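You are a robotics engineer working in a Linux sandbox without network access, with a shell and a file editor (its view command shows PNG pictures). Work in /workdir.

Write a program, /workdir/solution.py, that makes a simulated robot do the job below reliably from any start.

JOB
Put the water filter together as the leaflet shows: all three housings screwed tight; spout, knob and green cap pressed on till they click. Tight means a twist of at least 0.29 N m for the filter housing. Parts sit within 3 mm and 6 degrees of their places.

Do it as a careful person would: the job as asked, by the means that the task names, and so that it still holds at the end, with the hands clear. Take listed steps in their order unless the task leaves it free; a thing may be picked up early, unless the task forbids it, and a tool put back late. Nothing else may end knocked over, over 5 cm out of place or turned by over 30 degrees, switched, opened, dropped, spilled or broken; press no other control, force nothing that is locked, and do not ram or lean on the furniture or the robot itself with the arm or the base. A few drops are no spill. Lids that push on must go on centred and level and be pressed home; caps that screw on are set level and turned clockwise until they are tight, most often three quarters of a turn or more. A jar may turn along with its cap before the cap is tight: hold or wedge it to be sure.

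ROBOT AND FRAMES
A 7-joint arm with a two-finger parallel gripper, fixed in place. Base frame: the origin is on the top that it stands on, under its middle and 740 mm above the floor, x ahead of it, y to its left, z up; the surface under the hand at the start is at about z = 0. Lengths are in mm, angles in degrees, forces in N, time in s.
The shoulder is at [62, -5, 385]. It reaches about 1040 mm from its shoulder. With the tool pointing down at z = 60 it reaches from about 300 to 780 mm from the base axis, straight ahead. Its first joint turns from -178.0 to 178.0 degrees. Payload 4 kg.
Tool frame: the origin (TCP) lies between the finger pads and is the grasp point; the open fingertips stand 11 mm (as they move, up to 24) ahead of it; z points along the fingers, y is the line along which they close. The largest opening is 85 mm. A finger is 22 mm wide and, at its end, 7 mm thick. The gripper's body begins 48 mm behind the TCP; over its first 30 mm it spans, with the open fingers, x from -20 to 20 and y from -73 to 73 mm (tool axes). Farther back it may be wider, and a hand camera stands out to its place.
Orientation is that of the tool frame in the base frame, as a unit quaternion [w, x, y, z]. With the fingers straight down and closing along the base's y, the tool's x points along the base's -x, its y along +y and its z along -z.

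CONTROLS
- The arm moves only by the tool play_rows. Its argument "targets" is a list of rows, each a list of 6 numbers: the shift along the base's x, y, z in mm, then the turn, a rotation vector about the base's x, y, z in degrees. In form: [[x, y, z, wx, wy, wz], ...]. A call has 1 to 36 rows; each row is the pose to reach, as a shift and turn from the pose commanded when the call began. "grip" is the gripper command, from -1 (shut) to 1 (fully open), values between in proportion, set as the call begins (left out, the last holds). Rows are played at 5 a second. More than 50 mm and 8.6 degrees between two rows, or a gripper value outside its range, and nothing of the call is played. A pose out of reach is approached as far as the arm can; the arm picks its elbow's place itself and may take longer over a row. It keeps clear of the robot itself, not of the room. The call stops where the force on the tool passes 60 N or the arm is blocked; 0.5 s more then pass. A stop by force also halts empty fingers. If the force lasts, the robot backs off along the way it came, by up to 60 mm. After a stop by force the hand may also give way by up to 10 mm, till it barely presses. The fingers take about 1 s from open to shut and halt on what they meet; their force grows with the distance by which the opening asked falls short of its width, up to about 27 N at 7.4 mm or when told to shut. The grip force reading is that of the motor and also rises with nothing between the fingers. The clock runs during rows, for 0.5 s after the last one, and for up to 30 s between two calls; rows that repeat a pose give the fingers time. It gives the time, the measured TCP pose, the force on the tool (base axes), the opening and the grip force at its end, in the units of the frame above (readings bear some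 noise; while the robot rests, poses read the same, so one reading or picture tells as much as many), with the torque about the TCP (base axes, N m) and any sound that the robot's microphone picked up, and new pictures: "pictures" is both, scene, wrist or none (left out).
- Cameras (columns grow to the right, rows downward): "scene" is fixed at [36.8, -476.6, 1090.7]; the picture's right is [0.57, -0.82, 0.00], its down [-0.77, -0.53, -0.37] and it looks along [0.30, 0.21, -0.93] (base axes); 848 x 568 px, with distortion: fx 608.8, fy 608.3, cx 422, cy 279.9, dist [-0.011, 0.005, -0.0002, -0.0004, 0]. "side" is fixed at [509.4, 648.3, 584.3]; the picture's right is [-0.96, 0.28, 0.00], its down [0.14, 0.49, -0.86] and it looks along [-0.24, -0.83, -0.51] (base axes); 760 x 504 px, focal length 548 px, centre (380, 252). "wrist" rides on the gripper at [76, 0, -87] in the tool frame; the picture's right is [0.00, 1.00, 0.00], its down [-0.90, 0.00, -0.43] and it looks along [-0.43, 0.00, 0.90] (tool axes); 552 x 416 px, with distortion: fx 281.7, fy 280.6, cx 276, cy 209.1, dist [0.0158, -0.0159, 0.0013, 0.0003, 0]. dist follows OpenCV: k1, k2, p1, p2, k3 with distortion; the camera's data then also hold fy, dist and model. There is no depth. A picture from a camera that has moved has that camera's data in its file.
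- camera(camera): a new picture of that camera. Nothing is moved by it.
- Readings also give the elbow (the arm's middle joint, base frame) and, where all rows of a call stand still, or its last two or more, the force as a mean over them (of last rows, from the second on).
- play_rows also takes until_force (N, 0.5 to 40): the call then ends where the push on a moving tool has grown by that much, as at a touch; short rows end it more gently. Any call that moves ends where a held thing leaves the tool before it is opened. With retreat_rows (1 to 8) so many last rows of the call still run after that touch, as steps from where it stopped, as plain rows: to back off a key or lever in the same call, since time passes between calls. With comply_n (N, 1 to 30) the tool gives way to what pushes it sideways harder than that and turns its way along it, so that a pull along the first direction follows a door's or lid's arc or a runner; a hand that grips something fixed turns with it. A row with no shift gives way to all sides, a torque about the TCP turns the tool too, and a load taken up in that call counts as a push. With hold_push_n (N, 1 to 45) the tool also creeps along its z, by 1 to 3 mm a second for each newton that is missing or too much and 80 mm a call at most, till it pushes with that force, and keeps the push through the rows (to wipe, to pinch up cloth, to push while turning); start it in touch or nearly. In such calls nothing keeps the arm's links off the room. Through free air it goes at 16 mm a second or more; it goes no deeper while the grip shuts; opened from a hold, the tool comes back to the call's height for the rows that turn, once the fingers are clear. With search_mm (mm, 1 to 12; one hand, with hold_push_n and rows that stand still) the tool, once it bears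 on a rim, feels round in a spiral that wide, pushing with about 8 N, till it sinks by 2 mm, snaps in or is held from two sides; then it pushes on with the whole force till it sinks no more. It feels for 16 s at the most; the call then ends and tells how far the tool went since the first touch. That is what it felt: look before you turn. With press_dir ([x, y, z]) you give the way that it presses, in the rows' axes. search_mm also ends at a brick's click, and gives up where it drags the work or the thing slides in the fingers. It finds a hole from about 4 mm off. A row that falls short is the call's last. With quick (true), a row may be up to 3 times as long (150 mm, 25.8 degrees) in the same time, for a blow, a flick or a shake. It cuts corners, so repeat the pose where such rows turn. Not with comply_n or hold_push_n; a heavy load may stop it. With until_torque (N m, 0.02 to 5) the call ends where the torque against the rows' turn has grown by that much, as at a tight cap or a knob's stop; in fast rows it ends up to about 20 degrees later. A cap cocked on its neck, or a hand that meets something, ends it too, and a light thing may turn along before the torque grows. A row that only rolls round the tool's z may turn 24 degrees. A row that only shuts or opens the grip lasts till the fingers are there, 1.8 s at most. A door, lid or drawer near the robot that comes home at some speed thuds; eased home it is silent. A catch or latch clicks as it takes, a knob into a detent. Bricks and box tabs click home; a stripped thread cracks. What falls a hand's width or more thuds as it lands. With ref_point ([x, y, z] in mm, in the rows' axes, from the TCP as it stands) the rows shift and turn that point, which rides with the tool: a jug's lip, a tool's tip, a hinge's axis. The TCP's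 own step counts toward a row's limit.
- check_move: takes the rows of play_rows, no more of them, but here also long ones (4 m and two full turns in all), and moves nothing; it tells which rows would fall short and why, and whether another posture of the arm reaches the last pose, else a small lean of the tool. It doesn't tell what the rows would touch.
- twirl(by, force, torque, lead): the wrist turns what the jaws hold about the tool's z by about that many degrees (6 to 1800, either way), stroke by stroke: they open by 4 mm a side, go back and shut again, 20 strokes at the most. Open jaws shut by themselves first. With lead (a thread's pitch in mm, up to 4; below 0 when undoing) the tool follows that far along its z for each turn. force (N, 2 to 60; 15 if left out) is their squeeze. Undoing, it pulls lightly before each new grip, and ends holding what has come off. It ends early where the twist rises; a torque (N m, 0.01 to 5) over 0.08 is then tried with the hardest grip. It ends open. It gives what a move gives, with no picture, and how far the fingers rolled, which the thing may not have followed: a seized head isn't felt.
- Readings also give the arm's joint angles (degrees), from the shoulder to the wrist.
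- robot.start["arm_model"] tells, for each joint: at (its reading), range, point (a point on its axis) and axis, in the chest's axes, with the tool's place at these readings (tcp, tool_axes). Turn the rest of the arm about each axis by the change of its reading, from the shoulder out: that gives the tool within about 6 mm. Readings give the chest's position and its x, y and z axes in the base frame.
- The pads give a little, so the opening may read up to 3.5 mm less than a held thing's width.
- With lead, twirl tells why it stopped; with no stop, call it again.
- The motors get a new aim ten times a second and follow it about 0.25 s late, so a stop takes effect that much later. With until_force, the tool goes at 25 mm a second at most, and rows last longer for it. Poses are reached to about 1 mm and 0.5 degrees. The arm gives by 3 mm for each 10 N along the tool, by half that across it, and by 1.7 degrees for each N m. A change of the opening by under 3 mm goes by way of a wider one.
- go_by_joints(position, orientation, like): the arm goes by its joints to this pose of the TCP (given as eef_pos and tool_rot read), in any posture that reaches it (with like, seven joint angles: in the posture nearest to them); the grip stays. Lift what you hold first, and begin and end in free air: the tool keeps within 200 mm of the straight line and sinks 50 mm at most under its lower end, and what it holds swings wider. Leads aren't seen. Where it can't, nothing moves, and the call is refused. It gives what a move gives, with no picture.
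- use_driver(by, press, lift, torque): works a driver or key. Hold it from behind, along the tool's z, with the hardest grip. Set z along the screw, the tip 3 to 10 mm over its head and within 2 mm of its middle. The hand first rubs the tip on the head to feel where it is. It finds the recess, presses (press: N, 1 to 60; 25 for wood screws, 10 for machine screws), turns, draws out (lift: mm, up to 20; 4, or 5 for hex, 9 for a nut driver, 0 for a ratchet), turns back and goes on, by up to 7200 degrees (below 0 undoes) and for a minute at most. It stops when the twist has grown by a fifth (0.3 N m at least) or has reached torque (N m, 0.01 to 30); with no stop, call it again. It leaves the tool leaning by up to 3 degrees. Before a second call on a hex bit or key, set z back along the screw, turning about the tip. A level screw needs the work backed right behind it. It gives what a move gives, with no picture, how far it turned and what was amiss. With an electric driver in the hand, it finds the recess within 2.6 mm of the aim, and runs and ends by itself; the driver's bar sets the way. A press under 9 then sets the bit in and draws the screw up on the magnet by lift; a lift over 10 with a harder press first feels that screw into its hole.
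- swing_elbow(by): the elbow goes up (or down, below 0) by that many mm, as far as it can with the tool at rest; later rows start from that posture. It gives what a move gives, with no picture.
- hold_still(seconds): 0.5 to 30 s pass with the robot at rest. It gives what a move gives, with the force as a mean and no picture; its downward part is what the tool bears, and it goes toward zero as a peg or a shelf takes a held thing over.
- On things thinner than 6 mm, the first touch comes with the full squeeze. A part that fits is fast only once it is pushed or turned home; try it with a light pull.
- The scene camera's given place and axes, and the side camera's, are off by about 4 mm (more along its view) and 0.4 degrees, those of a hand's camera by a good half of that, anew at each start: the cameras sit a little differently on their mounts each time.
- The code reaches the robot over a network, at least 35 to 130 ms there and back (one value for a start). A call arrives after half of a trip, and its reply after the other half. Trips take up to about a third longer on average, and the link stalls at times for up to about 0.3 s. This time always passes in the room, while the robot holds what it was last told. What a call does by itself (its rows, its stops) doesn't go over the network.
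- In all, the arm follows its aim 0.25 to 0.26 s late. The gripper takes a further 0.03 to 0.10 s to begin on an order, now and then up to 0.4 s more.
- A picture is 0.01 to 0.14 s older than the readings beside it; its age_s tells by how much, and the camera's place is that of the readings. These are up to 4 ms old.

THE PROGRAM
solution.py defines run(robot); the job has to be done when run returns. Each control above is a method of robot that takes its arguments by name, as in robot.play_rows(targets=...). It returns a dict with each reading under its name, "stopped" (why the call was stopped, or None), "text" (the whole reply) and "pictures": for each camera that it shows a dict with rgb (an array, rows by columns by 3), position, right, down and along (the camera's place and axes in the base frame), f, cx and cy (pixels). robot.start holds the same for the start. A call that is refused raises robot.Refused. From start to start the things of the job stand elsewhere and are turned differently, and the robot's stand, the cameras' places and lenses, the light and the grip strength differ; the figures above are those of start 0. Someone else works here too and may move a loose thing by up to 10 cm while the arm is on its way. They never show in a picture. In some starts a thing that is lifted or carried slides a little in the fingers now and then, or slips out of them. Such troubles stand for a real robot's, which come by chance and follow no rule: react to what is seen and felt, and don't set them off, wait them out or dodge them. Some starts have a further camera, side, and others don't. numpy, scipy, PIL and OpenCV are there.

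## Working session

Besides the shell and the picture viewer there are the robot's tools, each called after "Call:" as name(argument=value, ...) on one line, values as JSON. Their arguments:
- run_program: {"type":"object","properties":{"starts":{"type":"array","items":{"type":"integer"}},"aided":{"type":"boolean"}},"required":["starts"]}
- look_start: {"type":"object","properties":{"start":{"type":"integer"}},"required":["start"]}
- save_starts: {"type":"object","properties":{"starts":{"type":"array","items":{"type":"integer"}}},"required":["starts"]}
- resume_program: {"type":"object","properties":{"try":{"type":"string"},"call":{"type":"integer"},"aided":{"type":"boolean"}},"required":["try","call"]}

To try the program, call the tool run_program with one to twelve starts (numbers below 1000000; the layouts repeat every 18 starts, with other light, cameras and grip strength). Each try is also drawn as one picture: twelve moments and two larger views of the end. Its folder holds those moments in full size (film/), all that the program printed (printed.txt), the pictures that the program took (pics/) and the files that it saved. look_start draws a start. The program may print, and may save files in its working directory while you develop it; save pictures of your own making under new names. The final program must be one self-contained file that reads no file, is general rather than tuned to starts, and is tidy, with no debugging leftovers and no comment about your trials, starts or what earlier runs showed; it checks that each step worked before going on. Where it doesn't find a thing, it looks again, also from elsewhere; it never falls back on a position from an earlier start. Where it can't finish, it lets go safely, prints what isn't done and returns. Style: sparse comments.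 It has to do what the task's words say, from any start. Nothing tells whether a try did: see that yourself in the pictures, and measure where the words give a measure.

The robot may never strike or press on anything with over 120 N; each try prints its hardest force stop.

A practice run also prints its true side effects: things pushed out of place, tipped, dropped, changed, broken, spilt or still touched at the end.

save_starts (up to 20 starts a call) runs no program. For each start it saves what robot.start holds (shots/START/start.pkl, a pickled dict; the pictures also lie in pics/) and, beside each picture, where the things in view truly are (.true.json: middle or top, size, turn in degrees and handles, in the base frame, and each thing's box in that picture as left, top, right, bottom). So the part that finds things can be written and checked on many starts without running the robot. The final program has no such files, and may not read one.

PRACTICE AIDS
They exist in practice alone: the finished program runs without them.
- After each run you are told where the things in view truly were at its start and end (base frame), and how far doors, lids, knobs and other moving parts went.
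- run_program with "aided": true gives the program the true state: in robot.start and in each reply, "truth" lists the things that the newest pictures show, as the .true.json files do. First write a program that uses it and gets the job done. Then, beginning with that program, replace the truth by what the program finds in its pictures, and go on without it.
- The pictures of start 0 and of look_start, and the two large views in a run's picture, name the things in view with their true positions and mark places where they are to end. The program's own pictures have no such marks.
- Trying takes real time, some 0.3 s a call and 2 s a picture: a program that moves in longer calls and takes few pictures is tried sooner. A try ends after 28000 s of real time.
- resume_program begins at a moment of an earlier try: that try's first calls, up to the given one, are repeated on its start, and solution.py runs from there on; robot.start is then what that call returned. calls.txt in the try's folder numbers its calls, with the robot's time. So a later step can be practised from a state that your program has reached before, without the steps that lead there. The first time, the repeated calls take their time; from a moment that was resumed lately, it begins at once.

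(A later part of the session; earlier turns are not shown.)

```bash
cd /workdir && cat src/70_scene.py src/80_look.py
```

```text
# ---------------------------------------------------------------- finding things

class Part:
    """A part: lost while it is not where it was thought to be, upset once it may lie in any way."""

    def __init__(self, kind, T, lost=False):
        self.kind, self.T, self.seat = kind, T, None
        self.lost, self.upset, self.turned = lost, False, 0

    @property
    def middle(self):
        return apply(self.T, Z * self.kind.height / 2)

    @property
    def leans(self):
        return self.kind.falls if self.upset else self.kind.leans

    def solids(self):
        return [block.at(self.T) for block in self.kind.blocks]


def grid(xs, ys, step, z=0.0):
    x, y = np.meshgrid(np.arange(*xs, step), np.arange(*ys, step))
    return np.stack([x, y, np.full(x.shape, float(z))], -1)


def row_of_three(view, plane, channel, radius, others, spacing, solids=()):
    """The middle of the best row of three circles that stand out from the other radii, its y along the row."""
    step = np.linalg.norm(plane[0, 1] - plane[0, 0])
    rgb = view.sample(view.project(plane))
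    image = contrast(rgb, channel) / (rgb.mean(-1) + 15)
    distance = np.linalg.norm(grid((-40, 40.1), (-40, 40.1), step), axis=-1)
    bands = [np.float32(np.abs(distance - r) < 2) for r in (radius, *others)]
    means = [cv2.filter2D(image, -1, band / band.sum()) for band in bands]
    response = (means[0] - np.max(means[1:], 0)) * view.sees(plane, solids)
    near = cv2.dilate(response, np.ones((3, 3)))
    rows, columns = np.nonzero((response == cv2.dilate(response, np.ones((15, 15)))) & (response > 0.03))
    if not len(rows):
        return 0.0, HERE
    ways = np.round(circle(spacing / step, 0, 360)[:180]).astype(int)
    score = np.min([near[np.clip(rows[:, None] + s * ways[:, 1], 0, len(near) - 1),
                         np.clip(columns[:, None] + s * ways[:, 0], 0, near.shape[1] - 1)] for s in (-1, 0, 1)], 0)
    k = score.max(1).argmax()
    way = ways[score[k] >= score[k].max() - 0.01]
    way = (way * np.sign(way @ way[0])[:, None]).mean(0)
    along = way[0] * (plane[0, 1] - plane[0, 0]) + way[1] * (plane[1, 0] - plane[0, 0])
    return score[k].max(), shift(*plane[rows[k], columns[k], :2]) @ turn(Z, heading(along) - 90)


def grounded(kind, T, point):
    """A part turned like T, with that point of it over the origin and its lowest one at height 0."""
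    return shift(*-apply(T, point)[:2], -apply(T, kind.points)[:, 2].min()) @ T


def resting(kind, lean):
    """The poses in which a part can rest at that lean, and the point over the origin that shows its colour."""
    mark = kind.mark if lean == 0 else kind.pieces[0].cloud.mean(0)
    yaws = [0] if lean % 180 == 0 else np.arange(0, 180 if kind in (CAP, *CARTRIDGES) else 360, min(15, 600 / kind.height))
    poses = [grounded(kind, turn(Z, yaw) @ turn(X, lean), mark) for yaw in yaws]
    if kind is RING:
        poses = [shift(z=height) @ poses[0] for height in (4, 0, 8)]
    return poses, apply(poses[0], mark)


def flipped(kind, T):
    return T @ shift(z=kind.pieces[0].cloud[:, 2].max()) @ turn(X, 180)


def hollowness(T, views):
    """How much darker the middle of a small part's foot looks than its rim."""
    middle, rim = apply(T, circle(1.5, 0, 4)), apply(T, circle(7.2, 0, 16))
    return max((1 - view.sample(view.project(middle)).mean() / np.median(view.sample(view.project(rim)).mean(1))
                for view in views if unit(view.eye - T[:3, 3]) @ T[:3, 2] < -0.3 and view.sees(middle).all()), default=0.42)


def sweep(views, shape, poses, spots, solids, count, size=30):
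    """The best few places among the poses, shifted to each of the spots."""
    cells, found = {}, []
    for spot, key in zip(spots, (spots - spots.min(0, initial=1e3)) // size):
        cells.setdefault(tuple(key), []).append(spot)
    for cell in map(np.array, cells.values()):
        middle = cell.mean(0)
        near = [view for view in views if view.sees(apply(shift(*middle) @ poses[0], shape.pieces[0].cloud[::7])).any()]
        for T in poses:
            scores = likeness(near, shape, shift(*middle) @ T, cell - middle, solids)
            found.append((scores.max(), shift(*cell[scores.argmax()]) @ T))
    return sorted(found, key=lambda entry: -entry[0])[:count]


class Scene:
    """What is known of the counter."""

    def __init__(self, room):
        self.room, self.trays, self.parts = room, [], []
        self.base = self.stand = None

    def floors(self):
        return [TRAY_FLOOR.at(T) for T in self.trays] + [furniture(self.room)['counter']]

    def fixtures(self, but=None):
        solids = [solid for name, solid in furniture(self.room).items() if name != 'counter']
        solids += [rim.at(T) for T in self.trays for rim in TRAY_RIMS]
        solids += [rail.at(T) for T in self.trays[:1] for rail in RAILS]
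        solids += [] if self.stand is None else [post(self.stand, 5.5, 0, 22)]
        return solids + ([] if self.base is None or but is BASE else [block.at(self.base) for block in BASE_BLOCKS])

    def others(self, but):
        return [part for part in self.parts if part is not but and not part.lost]

    def neighbours(self, part):
        """The loose parts close to this one, the nearest first."""
        loose = sorted(self.others(part), key=lambda other: np.linalg.norm(other.middle - part.middle))
        return [other for other in loose if not other.seat and np.linalg.norm(other.middle - part.middle) < 160]

    def solids(self, but=None):
        return self.fixtures(but) + [solid for part in self.others(but) for solid in part.solids()]

    def screens(self, but=None):
        """What may hide a part."""
        return ROBOT_BODY + self.fixtures(but) + [solid for part in self.others(but) if part.kind is not RING
                                                  for solid in part.solids()]

    def move_base(self, T):
        for part in self.parts:
            if part.seat:
                part.T = T @ inv(self.base) @ part.T
        self.base = T

    def on_floor(self, spots):
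        spots = spots * [1, 1, 0]
        for floor in self.floors()[:-1] + ([] if self.base is None else [BASE_BLOCKS[0].at(self.base)]):
            spots[floor.distance(spots + Z) < 0, 2] = 2 * floor.half[2]
        return spots

    def counter(self, step):
        return self.on_floor(apply(self.room, grid((-330, 470), (-1010, 360), step).reshape(-1, 3)))

    def around(self, point, reach, step):
        spots = grid((-reach, reach + 0.1), (-reach, reach + 0.1), step).reshape(-1, 3)
        return self.on_floor(point + spots[np.linalg.norm(spots, axis=1) <= reach])

    def free_spot(self, part, foot):
        """A roomy place near the part, at an easy distance from the robot's foot."""
        spots = self.on_floor(apply(self.room, grid((-120, 230), (-850, 100), 15).reshape(-1, 3)))
        cost = 0.1 * np.linalg.norm(spots - part.middle, axis=1)
        cost += 0.5 * np.maximum(np.abs(np.linalg.norm((spots - foot)[:, :2], axis=1) - 450) - 70, 0)
        for height, room, weight in ((10, 85, 2), (220, 240, 0.5)):
            least = np.min([solid.distance(spots + height * Z) for solid in self.solids(part) + ROBOT_BODY], 0)
            cost += weight * np.maximum(room - least, 0)
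        return spots[cost.argmin()]

    def spout_stand(self):
        """Where the spout is kept, on a peg in the second tray."""
        flip = 180 * (self.trays[1][:3, 0] @ self.room[:3, 0] < 0)
        return self.trays[1] @ turn(Z, flip) @ shift(-20.3, 46.8, 3) @ turn(Z, -90) @ turn(Y, 1.5)

    def has_room(self, part, T):
        points = apply(T, np.vstack([part.kind.points, Z * part.kind.height / 2]))
        return all(solid.distance(points).min() > -4 for solid in self.solids(part)) and all(
            np.linalg.norm(other.middle - points[-1]) > 10 for other in self.others(part))

    def shows(self, part, views):
        """Tells whether the views leave it likely that the part is where it was."""
        fit = Fit(views, part.kind, part.T, (2, 2, 0), self.screens(part), shift(*part.middle))
        return fit.seen < 0.55 or fit.score > 0.3

    def place_room(self, views):
        fit = Fit(views, TRAY, self.room @ inv(RACK), (10, 10, 0, 0, 0, 4), ROBOT_BODY, reaches=(12, 8, 4, 2))
        if fit.score > 0.5:
            self.room, self.trays[:1] = fit.T @ RACK, [fit.T]
        return fit.score > 0.5

    def judge(self, part, views, T, leeway, reaches=(4, 2.5, 2)):
        """Fits the part from T. The worth of the fit tells how much that is like it."""
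        kind, screens = part.kind, self.screens(part)
        fit = Fit(views, kind, T, leeway, screens, shift(*apply(T, Z * kind.height / 2)), reaches)
        fit.worth = fit.score * likeness(views, kind, fit.T, np.zeros((1, 3)), screens)[0]
        return fit

    def candidates(self, part, views, spots):
        """Fits of the likeliest places for a part, the best first."""
        kind, screens, found = part.kind, self.screens(part), []
        for lean in part.leans:
            poses, mark = resting(kind, lean)
            marks = spots + mark
            good = np.ones(len(spots), bool)
            if kind.colour:
                seen = np.array([view.sees(marks) for view in views])
                shown = np.array([kind.colour(*view.tints(view.sample(view.project(marks)))) > 0.5 for view in views])
                good = (seen & shown).any(0)
                seen = np.array([view.sees(marks[good], screens) for view in views])
                good[good] = (seen & shown[:, good]).sum(0) > (0 if kind is RING else 0.55) * seen.sum(0)
            for solid in self.solids(part) + ROBOT_BODY:
                near = good & (solid.distance(marks) < kind.radius + kind.height)
                if len(poses) == 1:
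                    good[near] = solid.distance(spots[near, None] + apply(poses[0], kind.points)).min(1) > -4
                good[near] &= solid.distance(marks[near]) > -4 * (kind is RING)
            found += sweep(views, kind, poses, spots[good], screens, 8)
        fits = [self.judge(part, views, T, (3, 3, 0) if abs(T[2, 2]) > 0.99 and kind is not RING else ANY_WAY)
                for _, T in sorted(found, key=lambda entry: -entry[0])[:12]]
        return sorted((fit for fit in fits if self.has_room(part, fit.T)), key=lambda fit: -fit.worth)

    def propped(self, part, views, T):
        """The best fit near T of a part that may lean against something."""
        kind, reach, pivot = part.kind, 20, shift(z=part.kind.height / 2)
        if kind is SPOUT and lean_of(T) < 45:
            reach, pivot = 6, HERE
            turns = [turn(Z, yaw) @ turn(Y, lean) for yaw in range(0, 360, 6) for lean in (0, 2.5, 5)]
        elif kind is SPOUT:
            reach, angles = 9, range(-12, 13, 4)
            turns = [T @ turn(X, a) @ turn(Y, b / 2) @ turn(Z, 1.5 * c) for a in angles for b in (-8, 0, 8) for c in angles]
        else:
            step = min(22.5, 1100 / max(kind.height, 3.2 * kind.radius))
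            turns = [turn(Z, yaw) @ turn(X, lean) for lean in np.arange(0, 180.1, step)
                     for yaw in np.arange(0, 360, step / (np.sin(np.radians(lean)) + 0.01))]
        poses = [shift(*-R[:3, 3]) @ R @ inv(pivot) for R in turns]
        steps = np.linspace(-reach, reach, 11 if reach > 10 else 5)
        spots = (T @ pivot)[:3, 3] + np.stack(np.meshgrid(steps, steps, steps), -1).reshape(-1, 3)
        found = sweep(views, kind, poses, spots, self.screens(part), 8, 100)
        return max((self.judge(part, views, T, ANY_WAY, (7, 4, 2.5, 2)) for _, T in found), key=lambda fit: fit.worth)


ANY_WAY = (3, 3, 2, 5, 5, 10)


def find_box(views, shape, spots, yaws, screens, flips=(0, 180)):
    """The best fit of a tray or the base with its middle at one of the spots."""
    places = sweep(views, Shape(shape.pieces[:1], depth=5), [turn(Z, yaw) for yaw in yaws], spots, screens, 3, 100)
    return max((Fit(views, shape, T @ turn(Z, flip), (6, 6, 0, 0, 0, 3), screens) for _, T in places for flip in flips),
               key=lambda fit: fit.score)


# ---------------------------------------------------------------- looking

CAMERA = shift(75.6, 0, -87.2) @ turn(Y, -25.48) @ turn(Z, 90)
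SIGHT = unit(np.array([-0.26, 0, 0.966]))
WANTED = 3 * [HOUSING] + [MINERAL, CARBON] + 3 * [STOPPER] + [CAP, SEDIMENT, KNOB]


class Looker(Mover):
    """Takes the pictures from which the scene is known."""

    def __init__(self, robot):
        super().__init__(robot)
        self.scene = None
        self.mount = HERE
        self.offsets = []
        self.held, self.hold = None, HERE

    def picture(self):
        picture = self.robot.camera(camera='wrist')['pictures']['wrist']
        self.pose = camera_pose(picture) @ inv(CAMERA)
        self.offsets.append(self.reply['eef_pos'] - self.pose[:3, 3])
        self.bias = np.median(self.offsets, 0)
        if self.held:
            self.held.T = self.pose @ self.hold
        view = View(picture, hand_solids(self.pose, self.gap))
        view.T = view.T @ self.mount
        return view

    def spheres(self):
        load = apply(self.hold, self.held.kind.points) if self.held else np.zeros((0, 3))
        return np.vstack([hand_spheres(self.gap), np.c_[load, np.full((len(load), 2), 3)]])

    def obstacles(self):
        last_seen = [solid for part in self.scene.parts if part.lost for solid in part.solids()]
        return self.scene.solids(self.held) + self.scene.floors() + last_seen

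    def go(self, goal, posture):
        self.travel(goal, posture, self.spheres(), self.obstacles())

    def look(self, point, distance, along=-Z, yaw=None):
        """A picture of the point from about that far, as nearly along that way as the arm can take it."""
        turns = np.array([turn(Z, a) @ turn(X, side) @ pointing(0, tilt) for a in range(-180, 180, 15)
                          for tilt in (-30, -15, 0, 15, 30, 45) for side in (0, 20, -20, 35, -35)])
        cost = np.degrees(np.arccos(np.clip(turns[:, :3, :3] @ SIGHT @ unit(along), -1, 1)))
        if yaw is not None:
            cost += np.abs(wrap(heading(-turns[:, :3, 0]) - yaw)) / 3
        solids, spheres = self.obstacles(), self.spheres()
        screens = [solid for solid in self.scene.screens(self.held) if solid.distance(point) > 12]
        for farther in (1, 1.3, 1.7):
            poses = shift(*point) @ turns @ shift(*-(CAMERA[:3, 3] + SIGHT * distance * farther))
            postures, spare = self.arm.solve(poses)
            good = spare > 0
            good[good] = np.minimum(room_to_spare(spheres, poses[good], solids + ROBOT_BODY),
                                    self.arm.room(postures[good], solids)) > 15
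            order = (cost + 0.1 * np.abs(postures - self.joints).max(1)).argsort()
            for k in order[good[order]][:60]:
                eye = apply(poses[k], CAMERA[:3, 3])
                if not any(solid.hides(point + circle(12, 0, 6), eye).any() for solid in screens):
                    with contextlib.suppress(NoWay):
                        self.go(poses[k], postures[k])
                        return [self.picture()]
        return []

    def look_round(self, point, distance, slant, turns=(0, -110), first=None):
        """Pictures of the point from several sides."""
        first = heading(self.aim[:3, 3] - point) if first is None else first
        ways = [apply(turn(Z, first + yaw), (-slant, 0, -1)) for yaw in turns]
        return [view for way in ways for view in self.look(point, distance, way, heading(way))]

    def find_room(self):
        """Finds the rack of rings, which tells where the trays, the walls and the leaflet are."""
        views = [View(picture) for name, picture in self.robot.start['pictures'].items() if name != 'wrist']
        plane, foot = grid((-500, 900), (-900, 900), 2, 14), self.arm.foot * [1, 1, 0]
        for azimuth in (heading(self.aim[:3, 3] - foot), 20, 55, -20, 85):
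            T = shift(*foot) @ turn(Z, azimuth) @ shift(300, 0, 330) @ pointing(90)
            self.swing(T, self.arm.solve(T)[0][0])
            views += [self.picture(), View(self.robot.camera(camera='scene')['pictures']['scene'])]
            score, room = max((row_of_three(view, plane, RED, 27, (19, 35), 81, ROBOT_BODY) for view in views),
                              key=lambda row: row[0])
            if score > 0.15:
                self.scene = Scene(room if apply(inv(room), foot)[0] < 0 else room @ turn(Z, 180))
                return
            views = []
        raise Hopeless('the rings were not found')

    def overview(self, x=110, distance=450):
        room = self.scene.room
        ys = sorted((50, -150, -340, -560, -780), key=lambda y: y * (apply(inv(room), self.aim[:3, 3])[1] < -365 or -1))
        yaws = heading(room[:3, 1]) + np.array([0, 180])
        return [view for y in ys for view in self.look(apply(room, (x, y, 0)), distance, yaw=min(
            yaws, key=lambda yaw: abs(wrap(yaw - heading(-self.aim[:3, 0])))))]

    def find_furnishings(self, views):
        scene = self.scene
        if not scene.place_room(views):
            return False
        base, tray = (find_box(views, shape, apply(scene.room, grid(xs, ys, 6).reshape(-1, 3)),
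                               heading(scene.room[:3, 0]) + np.arange(-yaw, yaw + 1, 4), scene.screens(BASE))
                      for shape, xs, ys, yaw in ((BASE, (-20, 220), (-440, -240), 90), (TRAY, (20, 190), (-780, -580), 20)))
        if base.score < 0.5 or tray.score < 0.4:
            return False
        scene.base, scene.trays[1:] = base.T, [tray.T]
        return True

    def calibrate(self, views):
        """Measures the base from several sides, and with it how the camera sits on the hand."""
        scene, first = self.scene, heading(-self.aim[:3, 0])
        for x, yaw in ((70, 0), (0, 180), (-70, 90), (0, -90)):
            views += self.look(apply(scene.base, (x, 0, DECK)), 270, yaw=first + yaw)
        fit = Fit(views, BASE, scene.base, (8, 8, 0, 0, 0, 4, 2, 2, 2.5, 0.3, 0.3, 0.3), ROBOT_BODY)
        if fit.score < 0.6:
            raise Hopeless('the base could not be measured')
        scene.base, self.mount = fit.T, self.mount @ fit.mount
        for view in views:
            view.T = view.T @ fit.mount
        scene.place_room(views)
        scene.trays[1] = Fit(views, TRAY, scene.trays[1], (5, 5, 0, 0, 0, 2), scene.screens()).T

    def survey(self):
        self.find_room()
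        views = self.overview()
        if not self.find_furnishings(views):
            views += self.overview(30, 400)
            if not self.find_furnishings(views):
                raise Hopeless('the base and the trays were not found')
        self.calibrate(views)
        scene = self.scene
        scene.stand = scene.spout_stand()
        scene.parts = [Part(RING, scene.room @ shift(0, y, 12)) for y in (-81, 0, 81)] + [Part(SPOUT, scene.stand)]
        scene.parts += [Part(kind, scene.trays[kind in (HOUSING, CAP, KNOB)], lost=True) for kind in WANTED]
        for x in (0, 230, None):
            self.gather(views)
            if x is None or not any(part.lost for part in scene.parts):
                return
            views = views + self.overview(x, 380)

    def gather(self, views):
        """Gives the lost parts the places at which the views show them."""
        scene, fits = self.scene, {}
        for part in [part for part in scene.parts if part.lost]:
            if part.kind not in fits:
                fits[part.kind] = scene.candidates(part, views, scene.counter(3.5))
            for fit in fits[part.kind]:
                if part.lost and fit.worth > part.kind.doubt and scene.has_room(part, fit.T):
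                    part.T, part.lost = fit.T, False

    def measure_base(self, x=0.0):
        """Measures the base anew, and looks for it if it has been moved."""
        scene = self.scene
        point = apply(scene.base, (x, 0, DECK))
        views = self.look_round(point, 290, 0.35, (0, 180), heading(scene.base[:3, 1]))
        fit = Fit(views, BASE, scene.base, (5, 5, 0, 0, 0, 3), scene.screens(BASE), reaches=(10, 6, 3, 2))
        self.debug('base', None, fit, views)
        if fit.score < 0.55:
            wide = views + self.look_round(point, 450, 0.2)
            spots = scene.base[:3, 3] + grid((-120, 121), (-120, 121), 6).reshape(-1, 3)
            fit = find_box(wide, BASE, spots, heading(scene.base[:3, 0]) + np.arange(-44, 45, 4), ROBOT_BODY, (0,))
            if fit.score < 0.4:
                raise Trouble('the base was not found')
            scene.move_base(fit.T)
            views = self.look_round(apply(scene.base, (x, 0, DECK)), 290, 0.35, (0, 180), heading(scene.base[:3, 1]))
            fit = Fit(views, BASE, scene.base, (5, 5, 0, 0, 0, 3), scene.screens(BASE))
        scene.move_base(fit.T)
        return views

    def inspect(self, part, perches=()):
        """Looks closely at a part to learn how it lies, on a floor or at one of the perches. Tells whether it is there."""
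        kind, scene = part.kind, self.scene
        first = heading(part.T[:3, 0]) + 55 if kind is SPOUT else None
        part.lost = False
        views = self.look_round(part.middle, 175 + 0.5 * kind.height, 0.75, (0, -90, 180, 90), first)
        fit = max((scene.judge(part, views, T, ANY_WAY, (10, 6, 3, 2)) for T in [part.T, *perches]),
                  key=lambda fit: fit.worth)
        if views and kind is not SPOUT:
            spots = scene.around(part.middle, 12 + max(kind.height / 2, kind.mark[0]), 2)
            fit = next((new for new in scene.candidates(part, views, spots) if new.worth > fit.worth - 0.15), fit)
        if views and (kind is SPOUT or part.upset and fit.worth < 0.6):
            new = scene.propped(part, views, part.T if kind is SPOUT else fit.T)
            if new.worth > max(fit.worth + 0.1 * (kind is not SPOUT), 0.35) and scene.has_room(part, new.T):
                fit = new
        self.debug('inspect', part, fit, views)
        part.lost = fit.worth < kind.doubt
        if not part.lost:
            part.T = self.right_way_up(part, fit.T, views) if part.upset else fit.T
        return not part.lost

    def right_way_up(self, part, T, views):
        """Tells the ends of a part apart by its hole, or else by how it lay before."""
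        kind, other = part.kind, flipped(part.kind, T)
        if kind in (CAP, KNOB):
            self.say(f'hole {hollowness(T, views):.2f} {hollowness(other, views):.2f}')
            return other if hollowness(other, views) > hollowness(T, views) else T
        return other if kind in CARTRIDGES and T[:3, 2] @ (part.T[:3, 2] + 2 * Z) < 0 else T

    def find_again(self, part):
        """Looks for a lost part near where it was, then all over the counter."""
        scene, kind = self.scene, part.kind
        last, refuted = part.T, []
        place = part.middle * [1, 1, 0]
        self.measure_base()
        views = self.look_round(place, 340, 0.3, (0, 120))
        for other in scene.others(part):
            self.doubt(other, views)
        for stage, reach in enumerate((130, 200) if kind is SPOUT else (130, 300, None, None)):
            if stage == 1:
                part.upset, refuted = True, []
                views += self.look_round(place, 480, 0.4, (0, 120, 240))
            elif stage:
                views += self.overview(200 * (stage - 2), 420)
            spots = scene.around(place, reach, 3) if reach else scene.counter(3.5)
            for rank, fit in enumerate(scene.candidates(part, views, spots)[:4]):
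                toppled = kind in CARTRIDGES and lean_of(fit.T) > 45  # Its foot is then the end that went less far.
                part.T = flipped(kind, fit.T) if toppled and (fit.T - last)[:2, 3] @ fit.T[:2, 2] < -45 else fit.T
                self.debug('again', part, fit, views)
                likely = fit.worth > 0.6 * kind.doubt or rank == 0 and part.upset
                if likely and all(np.linalg.norm(part.middle - p) > 15 for p in refuted):
                    refuted.append(part.middle)
                    if self.inspect(part):
                        return
        part.T = last
        raise Hopeless(f'the {kind.name} was not found')

    def doubt(self, part, views):
        """Takes a part for lost if the views do not show it, nor, for a fitted one, a closer look."""
        scene = self.scene
        if scene.shows(part, views) or part.seat and scene.shows(part, self.look_round(part.middle, 230, 0.5)):
            return
        self.say(f'DOUBT {part.kind.name}')
        part.lost, part.upset, part.seat = True, part.upset or bool(part.seat), None
```

```bash
cd /workdir && sed -n 1,290p src/90_job.py
```

```text
# ---------------------------------------------------------------- handling the parts

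YAWS = np.arange(0, 360, 10)
NO_GOOD = 1e4
Grasp = collections.namedtuple('Grasp', 'cost T posture opening hold')


class Handler(Looker):
    """Picks parts up, carries them and puts them down."""

    def ease(self, poses, width, opening, rise, but):
        """What it costs to work at each of the tool poses, coming from rise above them, and the postures there."""
        scene, arm = self.scene, self.arm
        cost, postures = np.full(len(poses), NO_GOOD), np.zeros((len(poses), 7))
        tilt = np.degrees(np.arccos(np.clip(-poses[:, 2, 2], -1, 1)))
        good = (tilt < 56) & (np.abs(poses[:, 2, 1]) < 0.2)
        good[good] = room_to_spare(hand_spheres(width), poses[good], scene.floors()) > 0.3
        poses, solids = poses[good], scene.solids(but) + ROBOT_BODY
        if not len(poses):
            return cost, postures
        low, spare = arm.solve(poses)
        high, spare_high = arm.solve(shift(z=rise) @ poses, low)
        spare = np.minimum(spare, spare_high)
        room, free = (np.min([room_to_spare(hand_spheres(gap, care), shift(z=up) @ poses, solids)
                              for gap, up in states], 0)
                      for care, states in ((0.3, [(width, 0), (opening, 0), (opening, rise / 3)]),
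                                           (1.0, [(opening, 4), (opening, rise)])))
        links = np.minimum(*(arm.room(q, scene.solids(but)) for q in (low, high)))
        free = np.minimum(free, links)
        cost[good] = (tilt[good] + 60 * np.abs(poses[:, 2, 1]) + 2 * np.maximum(15 - spare, 0)
                      + 0.02 * np.abs(low - self.joints).max(1)
                      + 8 * np.maximum(2.5 - room, 0) + 8 * np.maximum(6 - free, 0) + 0.2 * np.maximum(25 - free, 0)
                      + NO_GOOD * ((spare < 0) | (np.minimum(room, links) < 0.4)))
        postures[good] = low
        return cost, postures

    def plan_grasp(self, part, goals, entry):
        """The best grasp on a part with which it can also be put at one of the goals, if there is any."""
        kind, best = part.kind, Grasp(NO_GOOD / 2, None, None, None, None)
        upright = max(lean_of(part.T), lean_of(goals[0])) < 8
        pitches = np.arange(-45, 46, 7.5) if upright else np.arange(-180, 180, 7.5)
        sides, spins = ((0, 180, 90, 270), [0]) if kind is SPOUT else ([0], YAWS)
        turns = np.array([pointing(side, pitch) for side in sides for pitch in pitches])
        spins = np.array([turn(Z, spin) for spin in spins])
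        for rank, (height, depth) in enumerate(kind.grips):
            if best.cost <= 20 * rank:
                break
            tools = shift(z=height) @ turns @ shift(z=depth - fingertip(kind.width))
            tools = tools[room_to_spare(hand_spheres(kind.width + 4, 0.3), tools, kind.blocks) > 0.5]
            there = self.ease((goals[:, None] @ tools).reshape(-1, 4, 4), kind.width, kind.width + 8, entry + 25, part)
            there = there[0].reshape(len(goals), -1).min(0) + 20 * rank
            if kind is SPOUT:
                there += 60 * (tools[:, 0, 0] > 0.5)  # The arch would hide the foot from the camera.
            tools, there = tools[there < NO_GOOD / 2], there[there < NO_GOOD / 2]
            poses = (part.T @ spins[:, None] @ tools).reshape(-1, 4, 4)
            for extra, spread in ((0, 16), (25, 8)):
                if len(tools) and best.cost > extra + there.min():
                    cost, postures = self.ease(poses, kind.width, kind.width + spread, 60, part)
                    cost += np.tile(there, len(spins)) + extra
                    k = cost.argmin()
                    if cost[k] < best.cost:
                        best = Grasp(cost[k], poses[k], postures[k], kind.width + spread, inv(tools[k % len(tools)]))
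        return None if best.T is None else best

    def above(self, T, posture, height):
        T = shift(z=height) @ T
        self.go(T, self.arm.solve(T, posture)[0][0])

    def gripping(self, kind):
        return kind.width - 6 < self.gap < kind.width + 4

    def take_hold(self, part, grasp):
        kind, scene = part.kind, self.scene
        self.grip(grasp.opening)
        top = apply(part.T, kind.points)[:, 2].max()
        self.above(grasp.T, grasp.posture, top + 22 - apply(grasp.T, Z * fingertip(grasp.opening))[2])
        view = self.picture()
        fit = Fit([view], kind, part.T, (3, 3, 0, 0, 0, 3 * (lean_of(part.T) % 175 > 20)), scene.screens(part),
                  shift(*part.middle), (10, 6, 3, 2))
        self.debug('hover', part, fit, [view])
        if fit.score < 0.4:
            part.lost = True
            raise Trouble(f'the {kind.name} is not where it was')
        T = fit.T @ inv(part.T) @ grasp.T
        part.T = fit.T
        for other in scene.neighbours(part):
            if not scene.shows(other, [view]):
                self.say(f'NEIGHBOUR {other.kind.name}')
        self.line(shift(z=self.aim[2, 3] - T[2, 3]) @ T)
        part.lost = True
        if self.touch(shift(z=3) @ T, 6, 5):
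            raise Trouble(f'the fingers met something beside the {kind.name}')
        flat = room_to_spare(hand_spheres(kind.width), T, scene.floors())[0] < 1
        self.settle(shift(z=-1.3 * flat) @ T)  # What lies flat is only caught by fingertips that touch the floor.
        self.grip(0)
        self.say('shut')
        if not self.gripping(kind):
            self.grip(grasp.opening)
            raise Trouble(f'the {kind.name} was missed')
        self.held, self.hold, part.lost = part, grasp.hold, False

    def draw_out(self):
        """Draws the held part out from under whatever overhangs it."""
        solids, spheres = self.scene.solids(self.held), self.spheres() * [1, 1, 1, 1, 0]

        def room(d, spheres):
            poses = [shift(*d + up * Z) @ self.aim for up in (15, 30, 45)] + [shift(*d / 2 + 8 * Z) @ self.aim]
            return room_to_spare(spheres, poses, solids).min()

        if lean_of(self.held.T) > 45 and room(np.zeros(3), spheres[-len(self.held.kind.points):]) < -3:
            self.touch(shift(*max(circle(45, 3, 16), key=lambda d: room(d, spheres))) @ self.aim, 6, 4)

    def pick(self, part, grasp):
        self.take_hold(part, grasp)
        self.draw_out()
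        if BASE_BLOCKS[0].at(self.scene.base).distance(part.middle * [1, 1, 0]) > 0:
            return self.rise(45, 15)
        if self.touch(shift(z=110 if part.kind is HOUSING else 45) @ self.aim, 9, 4):
            self.line(grasp.T, 5)
            self.release()
            part.lost = True
            raise Trouble(f'the {part.kind.name} is stuck on the base')

    def measure_hold(self, view):
        """Sees whether the part has slid in the fingers, and takes note of it. Tells whether it has."""
        kind, T = self.held.kind, self.pose @ self.hold
        if not self.gripping(kind):
            raise Trouble(f'the {kind.name} slipped out of the fingers')
        pads = self.pose @ shift(z=fingertip(kind.width) - 8)
        offsets = grid((-14, 14.1), (-14, 24.1), 2).reshape(-1, 3) @ pads[:3, [0, 2, 1]].T
        squat = kind in (CAP, KNOB, STOPPER)  # Their lean does not show, and pressing rights it.
        leeway = (2, 0.4, 1) if squat else (2, 0.4, 1, 3, 4) if kind is RING else (3, 0.4, 3, 0.5, 3)
        fits = []
        for angle in [0] if squat else np.arange(-30, 31, 3):
            turned = pads @ turn(Y, angle) @ inv(pads) @ T
            like = likeness([view], kind, turned, offsets, ()) - 0.004 * np.linalg.norm(offsets, axis=1)
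            fits += [Fit([view], kind, guess, leeway, axes=pads, reaches=(12, 8, 5, 3, 2))
                     for guess in (turned, shift(*offsets[like.argmax()]) @ turned)]
        slid = max(fits, key=lambda fit: fit.score + 0.3 * likeness([view], kind, fit.T, np.zeros((1, 3)), ())[0]
                   - 0.002 * angle_between(fit.T[:3, 2], T[:3, 2])
                   - 0.012 * np.linalg.norm(apply(fit.T @ inv(T), pads[:3, 3]) - pads[:3, 3]))
        same = Fit([view], kind, T, (0.3, 0.3, 0.3, 0.2, 0.2), axes=pads, reaches=(3, 2))
        self.debug('held', self.held, slid, [view], f'same {same.score:.2f}')
        way = np.linalg.norm(apply(slid.T - T, kind.points), axis=1).max()
        if slid.score < same.score + 0.12 or way < (1.2 if kind is RING else 2.5):
            return False
        self.hold = inv(self.pose) @ slid.T
        self.say(f'SLID {np.round((slid.T - T)[:3, 3], 1)}')
        return True

    def carry(self, goals, height, slack=0):
        """Brings the held part over one of the goals. Gives the tool pose that puts it there, and a view."""
        part, kind = self.held, self.held.kind
        for _ in range(4):
            poses = goals @ inv(self.hold)
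            cost, postures = self.ease(shift(z=slack) @ poses, kind.width, kind.width + 8, height - slack, part)
            if cost.min() > NO_GOOD / 2:
                raise NoWay(f'the {kind.name} is held awkwardly')
            self.above(poses[cost.argmin()], postures[cost.argmin()], height)
            view = self.picture()
            if not self.measure_hold(view):
                return poses[cost.argmin()], view
        raise Trouble(f'the {kind.name} keeps sliding in the fingers')

    def lower(self, T, force, beyond, step):
        """Lowers the tool until it pushes with that force. Gives its height over T."""
        self.touch(shift(z=T[2, 3] - beyond - self.aim[2, 3]) @ self.aim, force, step)
        self.say(f'lowered {force}: {np.round((self.pose - T)[:3, 3], 1)}')
        return self.pose[2, 3] - T[2, 3]

    def lead_in(self, T, entry):
        """Lowers the held part onto a peg or into a hole, feeling for it if need be. Tells whether it went in."""
        self.settle(shift(z=entry + 4) @ T)
        height = self.lower(T, 3, 1, 1.2)
        if 0.55 * entry < height < entry + 3.5:
            self.play([self.aim] * 8, hold_push_n=8, search_mm=4, press_dir=[0, 0, -1])
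            self.aim = self.pose
            height = self.pose[2, 3] - T[2, 3]
            self.say(f'felt: {np.round((self.pose - T)[:3, 3], 1)}')
        return height < 0.55 * entry

    def release(self):
        part, self.held = self.held, None
        part.T = self.pose @ self.hold
        self.grip(part.kind.width + 8)
        if part.kind is SPOUT:
            self.line(self.aim @ shift(z=-60), 20)
        else:
            self.rise(45)

    def rests(self, part, *turns):
        """Poses at a free spot for a part turned in these ways."""
        kind = part.kind
        if kind is SPOUT and lean_of(turns[0]) < 1:
            return np.array([shift(*self.scene.stand[:3, 3]) @ turn(Z, yaw) for yaw in YAWS])
        spot = shift(*self.scene.free_spot(part, self.arm.foot))
        return np.array([spot @ turn(Z, yaw) @ grounded(kind, T, Z * kind.height / 2) for T in turns for yaw in YAWS])

    def beds(self, part):
        """Poses on its side at a free spot, from which a part is easily stood up."""
        kind = part.kind
        goals = self.rests(part, *(turn(X if kind is SPOUT else Y, lean) for lean in (90, -90)))
        tools = np.array([shift(z=kind.height / 2) @ pointing(side, 45) @ shift(z=-fingertip(kind.width))
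                          for side in (0, 90, 180, 270)])
        cost = self.ease((goals[:, None] @ tools).reshape(-1, 4, 4), kind.width, kind.width + 16, 60, part)[0]
        cost = cost.reshape(len(goals), -1).min(1)
        return goals[cost < cost.min() + 15]

    def set_down(self, goals):
        part = self.held
        T, _ = self.carry(goals, 38, 12)
        if part.kind is SPOUT and lean_of(goals[0]) < 1:
            if not self.lead_in(T, 20):
                self.rise(25)
                raise Trouble('the spout did not go onto its stand')
        else:
            self.lower(T, 3, 6, 2)
        self.release()
        part.upset = True
        self.inspect(part)

    def move(self, part, goals):
        """Puts a loose part at one of the goals. Tells whether there was a way to."""
        grasp = self.plan_grasp(part, goals, 15)
        if grasp:
            self.say(f'MOVE {part.kind.name} from lean {lean_of(part.T):.0f} to {lean_of(goals[0]):.0f} cost {grasp.cost:.0f}')
            self.pick(part, grasp)
            self.set_down(goals)
        return grasp is not None

    def put_aside(self):
        """Puts the held part down upright, or else as it is held."""
        part = self.held
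        try:
            self.set_down(self.rests(part, HERE))
        except NoWay:
            self.set_down(self.rests(part, self.aim @ self.hold))


# ---------------------------------------------------------------- the job

class Seat:
    """Where a part's foot is put on the base, from how far above that it is led in, and how far it sinks afterwards."""

    def __init__(self, kind, x, y, z, entry, push=0, clicks=False, sink=0):
        self.kind, self.place, self.entry = kind, shift(x, y, z), entry
        self.push, self.clicks, self.sink = push, clicks, sink

    def goals(self, base):
        return np.array([base @ self.place @ turn(Z, yaw) for yaw in ([0] if self.kind is SPOUT else YAWS)])

    def home(self, base):
        return base @ self.place @ shift(z=-self.sink)

    def perches(self, base):
        """Poses in which a part may have stuck on its way home; a ring may hang on the rim of its neck."""
        if self.kind is RING:
            return [self.home(base) @ turn(Z, yaw) @ shift(27) @ turn(Y, 14) @ shift(-25) for yaw in range(0, 360, 45)]
        return [shift(z=up) @ self.home(base) for up in (4, 8)]


SEATS = [Seat(CAP, -65, -44, DECK, 9, 17, True), Seat(KNOB, 122, -36, DECK, 10, 17, True),
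         *(Seat(RING, *neck, DECK + 6.5, 6, sink=6.5) for neck in NECKS),
         *(Seat(kind, *neck, DECK, 18, 10) for kind, neck in zip(CARTRIDGES, NECKS)),
         *(Seat(STOPPER, *neck, 125.3, 7, 12) for neck in NECKS),
         *(Seat(HOUSING, *neck, 52, 90, 4, sink=7.5) for neck in NECKS),
         Seat(SPOUT, 126, 30, DECK, 18, 17, True)]


def upright_over(T, yaw):
    """The tool pose in which a housing at T is screwed."""
    height, depth = HOUSING.grips[0]
    return shift(*T[:3, 3]) @ shift(z=height) @ pointing(yaw) @ shift(z=depth - fingertip(HOUSING.width))


class Fitter(Handler):
    """Fits the parts in the leaflet's order."""

    def open_seats(self):
        taken = [part.seat for part in self.scene.parts] if self.scene else []
        return [seat for seat in SEATS if seat not in taken]

    def base_has_moved(self, seat, view):
        scene = self.scene
        fit = Fit([view], BASE, scene.base, (3, 3, 0, 0, 0, 1.5), scene.screens(BASE), reaches=(10, 6, 3, 2))
        self.debug('base', None, fit, [view])
        return fit.seen > 0.12 and (fit.score < 0.5 or np.linalg.norm(apply(fit.T - scene.base, seat.place[:3, 3])) > 2)
```

```bash
cd /workdir && sed -n 290,560p src/90_job.py; cat dev/hook.py dev/drop3.py
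```

```text
    def press(self, seat, T, force):
        """Presses the held part down. Gives the tool's height over T.

        A cap or knob that slides in the fingers before it clicks is let go and pressed with their shut tips.
        """
        height = self.lower(T, force, 14, 0.6)
        if seat.kind in (CAP, KNOB) and 'snap' not in self.sounds:
            self.release()
            self.grip(0)
            edge = -np.clip(200 * self.aim[2, 0], -10, 10)
            top = apply(seat.home(self.scene.base), Z * seat.kind.height)
            T = shift(*top - apply(self.aim, (edge, 0, fingertip(0)))) @ self.aim
            self.line(shift(z=10) @ T, 10)
            self.lower(T, 25, 16, 0.8)
            self.rise(45)
        return height

    def press_on(self, seat, T):
        """Leads the held part in and presses it home. Tells whether that worked."""
        self.sounds.clear()
        if not self.lead_in(T, seat.entry):
            return False
        height = self.press(seat, T, seat.push)
        return 'snap' in self.sounds if seat.clicks else -5 < height < 0.55 * seat.entry

    def set_on_neck(self, T):
        """Lowers a housing over its cartridge. Tells whether it came down onto the neck."""
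        if self.touch(shift(z=12) @ T, 4, 3):
            return False
        self.settle(shift(z=7) @ T)
        return self.lower(T, 4, 6, 1) < 4.5

    def screw_down(self, part, seat):
        """Screws a housing that stands on its neck tight."""
        self.held = None
        part.T, part.lost, part.upset = self.scene.base @ seat.place, True, True
        self.grip(HOUSING.width + 12)
        T = upright_over(part.T, heading(-self.aim[:3, 0]))
        self.line(T, 10)
        self.settle(T)
        for _ in range(4):
            self.twirl(part, by=720, torque=0.4, lead=3)
            if self.stopped:
                break
        tight = 'torque asked for' in self.stopped
        if tight and part.turned < 600:  # Tight too soon: it is cocked.
            self.twirl(part, by=-part.turned - 180, lead=-3)
            tight, part.turned = False, 0
        self.grip(HOUSING.width + 12)
        self.rise(45)
        if not tight:
            raise Trouble('a housing did not come tight')

    def twirl(self, part, **options):
        self.note(self.robot.twirl(force=25, **options))
        self.aim = self.pose
        part.turned += self.reply['fingers rolled']
        self.say(f'twirl: {np.round(self.pose[:3, 3], 1)} {self.reply.get("fingers rolled")} q4 {self.joints[3]}')

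    def insert(self, seat):
        """Puts the held part on its seat."""
        part, kind, scene = self.held, seat.kind, self.scene
        part.turned = 0
        for attempt in range(3):
            T, view = self.carry(seat.goals(scene.base), seat.entry + 20, 4 * (kind is RING))
            if attempt == 1 or self.base_has_moved(seat, view):
                self.measure_base(seat.place[0, 3] / 2)
                T, view = self.carry(seat.goals(scene.base), seat.entry + 20, 4 * (kind is RING))
            if kind is RING:
                self.settle(shift(z=seat.entry + 4) @ T)
                self.lower(T, 3, 0, 1.5)
                return
            if self.set_on_neck(T) if kind is HOUSING else self.press_on(seat, T):
                return
            if not self.held:
                part.lost = part.upset = True
                break
            self.rise(T[2, 3] + seat.entry + 20 - self.aim[2, 3], 15)
        raise Trouble(f'the {kind.name} did not go on')

    def finish(self, part, seat):
        """Screws the part tight or lets go of it, and sees that it sits right."""
        kind, scene = part.kind, self.scene
        self.sounds.clear()
        if kind is HOUSING:
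            self.screw_down(part, seat)
        elif self.held:
            self.release()
        part.T, part.seat, part.lost, part.upset = seat.home(scene.base), seat, False, False
        views = self.measure_base(seat.place[0, 3] / 2) if kind is HOUSING else [self.picture()]
        if 'pop' in self.sounds or not (self.sits(part, views) or self.sits(part, self.look_round(part.middle, 230, 0.6))):
            part.seat, part.lost, part.upset = None, True, True
            raise Trouble(f'the {kind.name} does not sit right')

    def sits(self, part, views):
        kind, screens = part.kind, self.scene.screens(part)
        leeway = (1, 1, 1, 2, 2, 0) if kind is RING else (1, 1, 2, 0, 0, 3 * (kind is SPOUT))
        fit = Fit(views, kind, part.T, leeway, screens)
        self.debug('seated', part, fit, views)
        if kind is RING and any(Fit(views, kind, T, leeway, screens).score > fit.score
                                for T in part.seat.perches(self.scene.base)):
            self.say('COCKED')
            return False
        off = inv(part.T) @ fit.T
        return fit.score > 0.4 and np.linalg.norm(off[:3, 3]) < 2.7 and np.linalg.norm(rotvec(off[:3, :3])) < 5

    def on_seat(self, part):
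        """The seat that a loose part is at, if any."""
        return next((seat for seat in self.open_seats() if seat.kind is part.kind and np.linalg.norm(
            (self.scene.base @ seat.place)[:2, 3] - part.middle[:2]) < 20), None)

    def look_for(self, part):
        """Finds a lost part, which may have stayed on its seat or on its stand."""
        scene, seat = self.scene, self.on_seat(part)
        self.grip(85)
        if seat:
            part.T = seat.home(scene.base)
            if self.inspect(part, seat.perches(scene.base)):
                return
        elif part.kind is SPOUT:
            last, part.T = part.T, scene.stand
            if self.inspect(part):
                return
            part.T, part.upset = last, True
        self.find_again(part)

    def elbow_room(self, shifts):
        """How far the elbow can still bend over the nearest housing, with the base shifted by each of the shifts."""
        poses = [shift(*d) @ upright_over(seat.home(self.scene.base), 0)
                 for d in shifts for seat in SEATS if seat.kind is HOUSING]
        return self.arm.high[3] - self.arm.solve(poses)[0][:, 3].reshape(len(shifts), -1).max(1)

    def slide_base(self):
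        """Slides the base outward by its middle neck, so that the hand can stand upright on every housing."""
        scene = self.scene
        self.measure_base()
        footprint = apply(scene.base, grid((-155, 156), (-65, 86), 10, 10).reshape(-1, 3))

        def meets(d, solids):
            return any(solid.distance(footprint + d).min() < min(8, solid.distance(footprint).min() - 1)
                       for solid in solids)

        shifts = grid((-100, 101), (-100, 101), 4).reshape(-1, 3)
        shifts = sorted(shifts[self.elbow_room(shifts) > 2.4], key=np.linalg.norm)
        d = next((d for d in shifts if not meets(d, scene.fixtures(BASE))), None)
        if d is None:
            raise Hopeless('the base stands too near the robot')
        for part in scene.parts:
            if meets(d, part.solids()):
                scene.base = shift(*d) @ scene.base
                goals = self.rests(part, HERE)
                scene.base = shift(*-d) @ scene.base
                if not self.move(part, goals):
                    raise Trouble(f'the {part.kind.name} is in the way of the base')
                return
        self.drag_base(d)

    def drag_base(self, d):
        scene = self.scene
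        neck = Part(NECK, scene.base @ shift(*NECKS[1], DECK))
        grasp = self.plan_grasp(neck, np.array([neck.T]), 15)
        if not grasp:
            raise Hopeless('the base cannot be gripped')
        self.say(f'SLIDE {d} cost {grasp.cost:.0f} {np.round(grasp.posture)} tilt {lean_of(grasp.T):.0f} {self.arm.room(self.arm.solve(shift(*d) @ grasp.T, grasp.posture)[0], scene.solids())}')
        self.take_hold(neck, grasp)
        self.touch(shift(*d + 8 * unit(d)) @ self.aim, 35, 3)  # The arm gives under the friction.
        self.say(f'slid {np.round((self.pose - grasp.T)[:3, 3], 1)}')
        scene.move_base(shift(*(self.pose - grasp.T)[:2, 3]) @ scene.base)
        self.release()
        self.measure_base()

    def advance(self, seat):
        """Fits a part to the seat, or else does something toward that."""
        scene = self.scene
        for part in scene.parts:
            if part.lost:
                return self.look_for(part)
        if seat is SEATS[0] and self.elbow_room([np.zeros(3)])[0] < 1.3:
            return self.slide_base()
        goals = seat.goals(scene.base)
        loose = [part for part in scene.parts if part.kind is seat.kind and not part.seat]
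        part = loose[0]
        if len(loose) > 1:
            part = min(loose, key=lambda part: -NO_GOOD * (self.on_seat(part) is seat)
                       + (self.plan_grasp(part, goals, seat.entry) or [NO_GOOD])[0])
        if part.kind in (KNOB, STOPPER, SPOUT) and not part.upset and not self.inspect(part):
            raise Trouble(f'the {part.kind.name} is not where it was')
        if part.kind is SPOUT and lean_of(part.T) < 20 and part.T[2, 3] < DECK / 2:
            scene.stand = part.T
        off = inv(scene.base @ seat.place) @ part.T
        on = lean_of(off) < 8 and np.linalg.norm(off[:2, 3]) < 4 and off[2, 3] < 4.5
        if on and part.kind is RING:
            return self.finish(part, seat)
        if lean_of(part.T) < 50 and (grasp := self.plan_grasp(part, goals, seat.entry)):
            if on:
                self.take_hold(part, grasp)
                if part.kind is SPOUT:
                    self.line(part.T @ turn(Z, -heading(off[:3, 0])) @ inv(self.hold), 8)
                self.sounds.clear()
                self.press(seat, self.aim, seat.push)
            else:
                self.pick(part, grasp)
                self.insert(seat)
            return self.finish(part, seat)
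        moves = [(part, self.rests(part, HERE)), (part, self.beds(part))]
        moves += [(other, self.rests(other, HERE)) for other in scene.neighbours(part) if other.kind is not SPOUT]
        if not any(self.move(*move) for move in moves):
            part.lost = True
            raise Trouble(f'the {part.kind.name} is out of reach')

    def recover(self):
        """Gets the hand free and empty."""
        part = self.held
        if part and self.gripping(part.kind):
            return self.put_aside()
        if part:
            part.T, part.lost, part.upset, self.held = self.pose @ self.hold, True, True, None
            self.note(self.robot.hold_still(seconds=2))
        self.aim = self.pose
        self.rise(max(0, min(80, 190 - self.aim[2, 3])))

    def work(self):
        troubled, tries = False, collections.Counter()
        while seats := self.open_seats():
            tries[seats[0]] += 1
            if tries[seats[0]] > 30:
                raise Hopeless(f'the {seats[0].kind.name} could not be fitted')
            try:
                if troubled:
                    self.recover()
                troubled = False
                if self.scene and self.scene.parts:
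                    self.advance(seats[0])
                else:
                    self.survey()
            except (Trouble, self.robot.Refused) as trouble:
                print(f'Trying again, as {trouble}.')
                troubled = True

    def let_go(self):
        """Puts down what is held, at worst straight below the hand."""
        for _ in range(2):
            with contextlib.suppress(Trouble, self.robot.Refused):
                return self.recover()
        with contextlib.suppress(Trouble, self.robot.Refused):
            if self.held:
                self.touch(shift(z=-self.aim[2, 3]) @ self.aim, 4, 4)
                self.release()

    def withdraw(self):
        with contextlib.suppress(Trouble, self.robot.Refused):
            if self.scene and self.scene.base is not None:
                self.look(apply(self.scene.base, Z * DECK), 450)


def run(robot):
    fitter = Fitter(robot)
    try:
        fitter.work()
    except Hopeless as reason:
        fitter.let_go()
        print(f'Giving up, as {reason}. Not fitted:', ', '.join(seat.kind.name for seat in fitter.open_seats()))
    else:
        print('The water filter is put together.')
    fitter.withdraw()


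import json, pickle, time, traceback
np.set_printoptions(suppress=True, linewidth=200)
KEYS = {'vent cap': 'vent', 'ring': 'ring', 'knob': 'knob', 'stopper': 'stopper', 'housing': 'housing', 'spout': 'spout'}
class Spy:
    def __init__(s, robot): s.r = robot; s.truth = robot.start.get('truth'); s.n = 0; s.start = robot.start; s.Refused = robot.Refused
    def __getattr__(s, name):
        f = getattr(s.r, name)
        def call(**k):
            r = f(**k); s.n += 1
            if r.get('truth'): s.truth = r['truth']
            if r.get('heard') or (r['stopped'] and "row's line" not in r['stopped']): print('   ~', s.n, name, r['stopped'], r.get('heard', ''))
            return r
        return call
class Dev(Fitter):
    records = []
    def picture(s):
        v = super().picture(); v.n = s.robot.n; v.gap = s.gap; v.tool = s.pose; return v
    def advance(s, seat):
        print(seat.kind.name.upper(), s.robot.n, s.reply['clock']); return super().advance(seat)
    def say(s, text):
        print('  ', s.robot.n, s.reply['clock'], text, 'gap', s.gap, 'F', np.round(s.force, 1), 'stop' if s.stopped else '')
    def debug(s, tag, part, fit, views, more=''):
        name = part.kind.name if part else 'base'
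        line = f'{tag} {name} {[v.n for v in views]} score {fit.score:.2f} seen {fit.seen:.1f} p {np.round(getattr(fit, "p", np.zeros(6))[:6], 1)} lean {angle_between(fit.T[:3, 2], Z):.0f}'
        if hasattr(fit, 'worth'): line += f' worth {fit.worth:.2f}'
        line += ' ' + more
        t = None
        if part and s.robot.truth:
            c = apply(fit.T, (27 * (part.kind is SPOUT), 0, part.kind.height / 2))
            ts = [t for t in s.robot.truth if KEYS.get(name, name.split()[0]) in t['name']]
            if ts:
                t = min(ts, key=lambda t: np.linalg.norm(t['centre'] - c)); line += f' err {np.round(c - t["centre"], 1)} true tilt {t["tilt"]}'
        print('  ', line)
        s.records.append(dict(tag=tag, name=name, T=fit.T, prior=s.pose @ s.hold if tag == 'held' else part.T if part else s.scene.base, truth=t, score=fit.score,
                              views=[(v.n, v.T, v.gap, v.tool) for v in views], scene=(s.scene.room, s.scene.trays, s.scene.base, [(p.kind.name, p.T, p is part) for p in s.scene.parts if p is part or not p.lost])))
        pickle.dump(s.records, open('records.pkl', 'wb'))
    def survey(m):
        super().survey()
        print('survey', m.reply['clock'], 'mount', np.round(m.mount[:3, 3], 1), np.round(rotvec(m.mount[:3, :3]), 2), 'bias', np.round(m.bias, 1), 'missing', [p.kind.name for p in m.scene.parts if p.lost])
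real_run = run
def run(robot):
    import sys
    global Fitter
    so = sys.stdout; out = sys.stdout = open('log.txt', 'w', buffering=1)
    Fitter = globals().get('Test', Dev); spy = Spy(robot)
    try:
        real_run(spy)
    except Exception as e:
        traceback.print_exc(file=out); print('FAIL ' + repr(e))
    out.close(); sys.stdout = so
    L = open('log.txt').read().splitlines(); print(L[-1], spy.n, 'calls;', sum('Trying' in l for l in L), 'troubles')

class Test(Dev):
    """drops parts at a random point of the carry; a part that is given up is left out"""
    dropped = set(); armed = False
    def insert(s, seat):
        key = (seat.kind, SEATS0.index(seat) % 3 == 0 and seat.kind is HOUSING)
        s.armed = key not in s.dropped; s.dropped.add(key)
        return super().insert(seat)
    def travel(s, goal, posture, spheres, solids):
        if not (s.armed and s.held): return super().travel(goal, posture, spheres, solids)
        s.armed = False; rng = np.random.default_rng(int(s.reply['clock'] * 10))
        route = s.plan(goal, posture, spheres, solids); way = joint_way(route, 2)
        k = int(len(way) * rng.uniform(0.02, 1))
        for q in [q for q in route[1:-1] if np.abs(way - q).max(1).argmin() < k] + [way[k]]:
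            s.swing(s.arm.forward(q)[0][0], q)
        print('   DROP', s.robot.n, np.round((inv(s.scene.base) @ s.pose @ s.hold)[:3, 3]), 'lean', round(lean_of(s.pose @ s.hold)))
        s.grip(85); s.grip(0)
        raise Trouble('test drop')
    def advance(s, seat):
        s.count = getattr(s, 'count', collections.Counter()); s.count[seat] += 1
        try:
            if s.count[seat] > 14: raise Hopeless('too many')
            return super().advance(seat)
        except Hopeless as e:
            print('SKIPPED', seat.kind.name, e); s.let_go()
            lost = [p for p in s.scene.parts if p.lost] or [p for p in s.scene.parts if p.kind is seat.kind and p.upset and not p.seat]
            for p in lost:
                s.scene.parts.remove(p); SEATS.remove([t for t in s.open_seats() if t.kind is p.kind][-1])
            if not lost: SEATS.remove(seat)
            s.count[seat] = 0
SEATS0 = list(SEATS)
```

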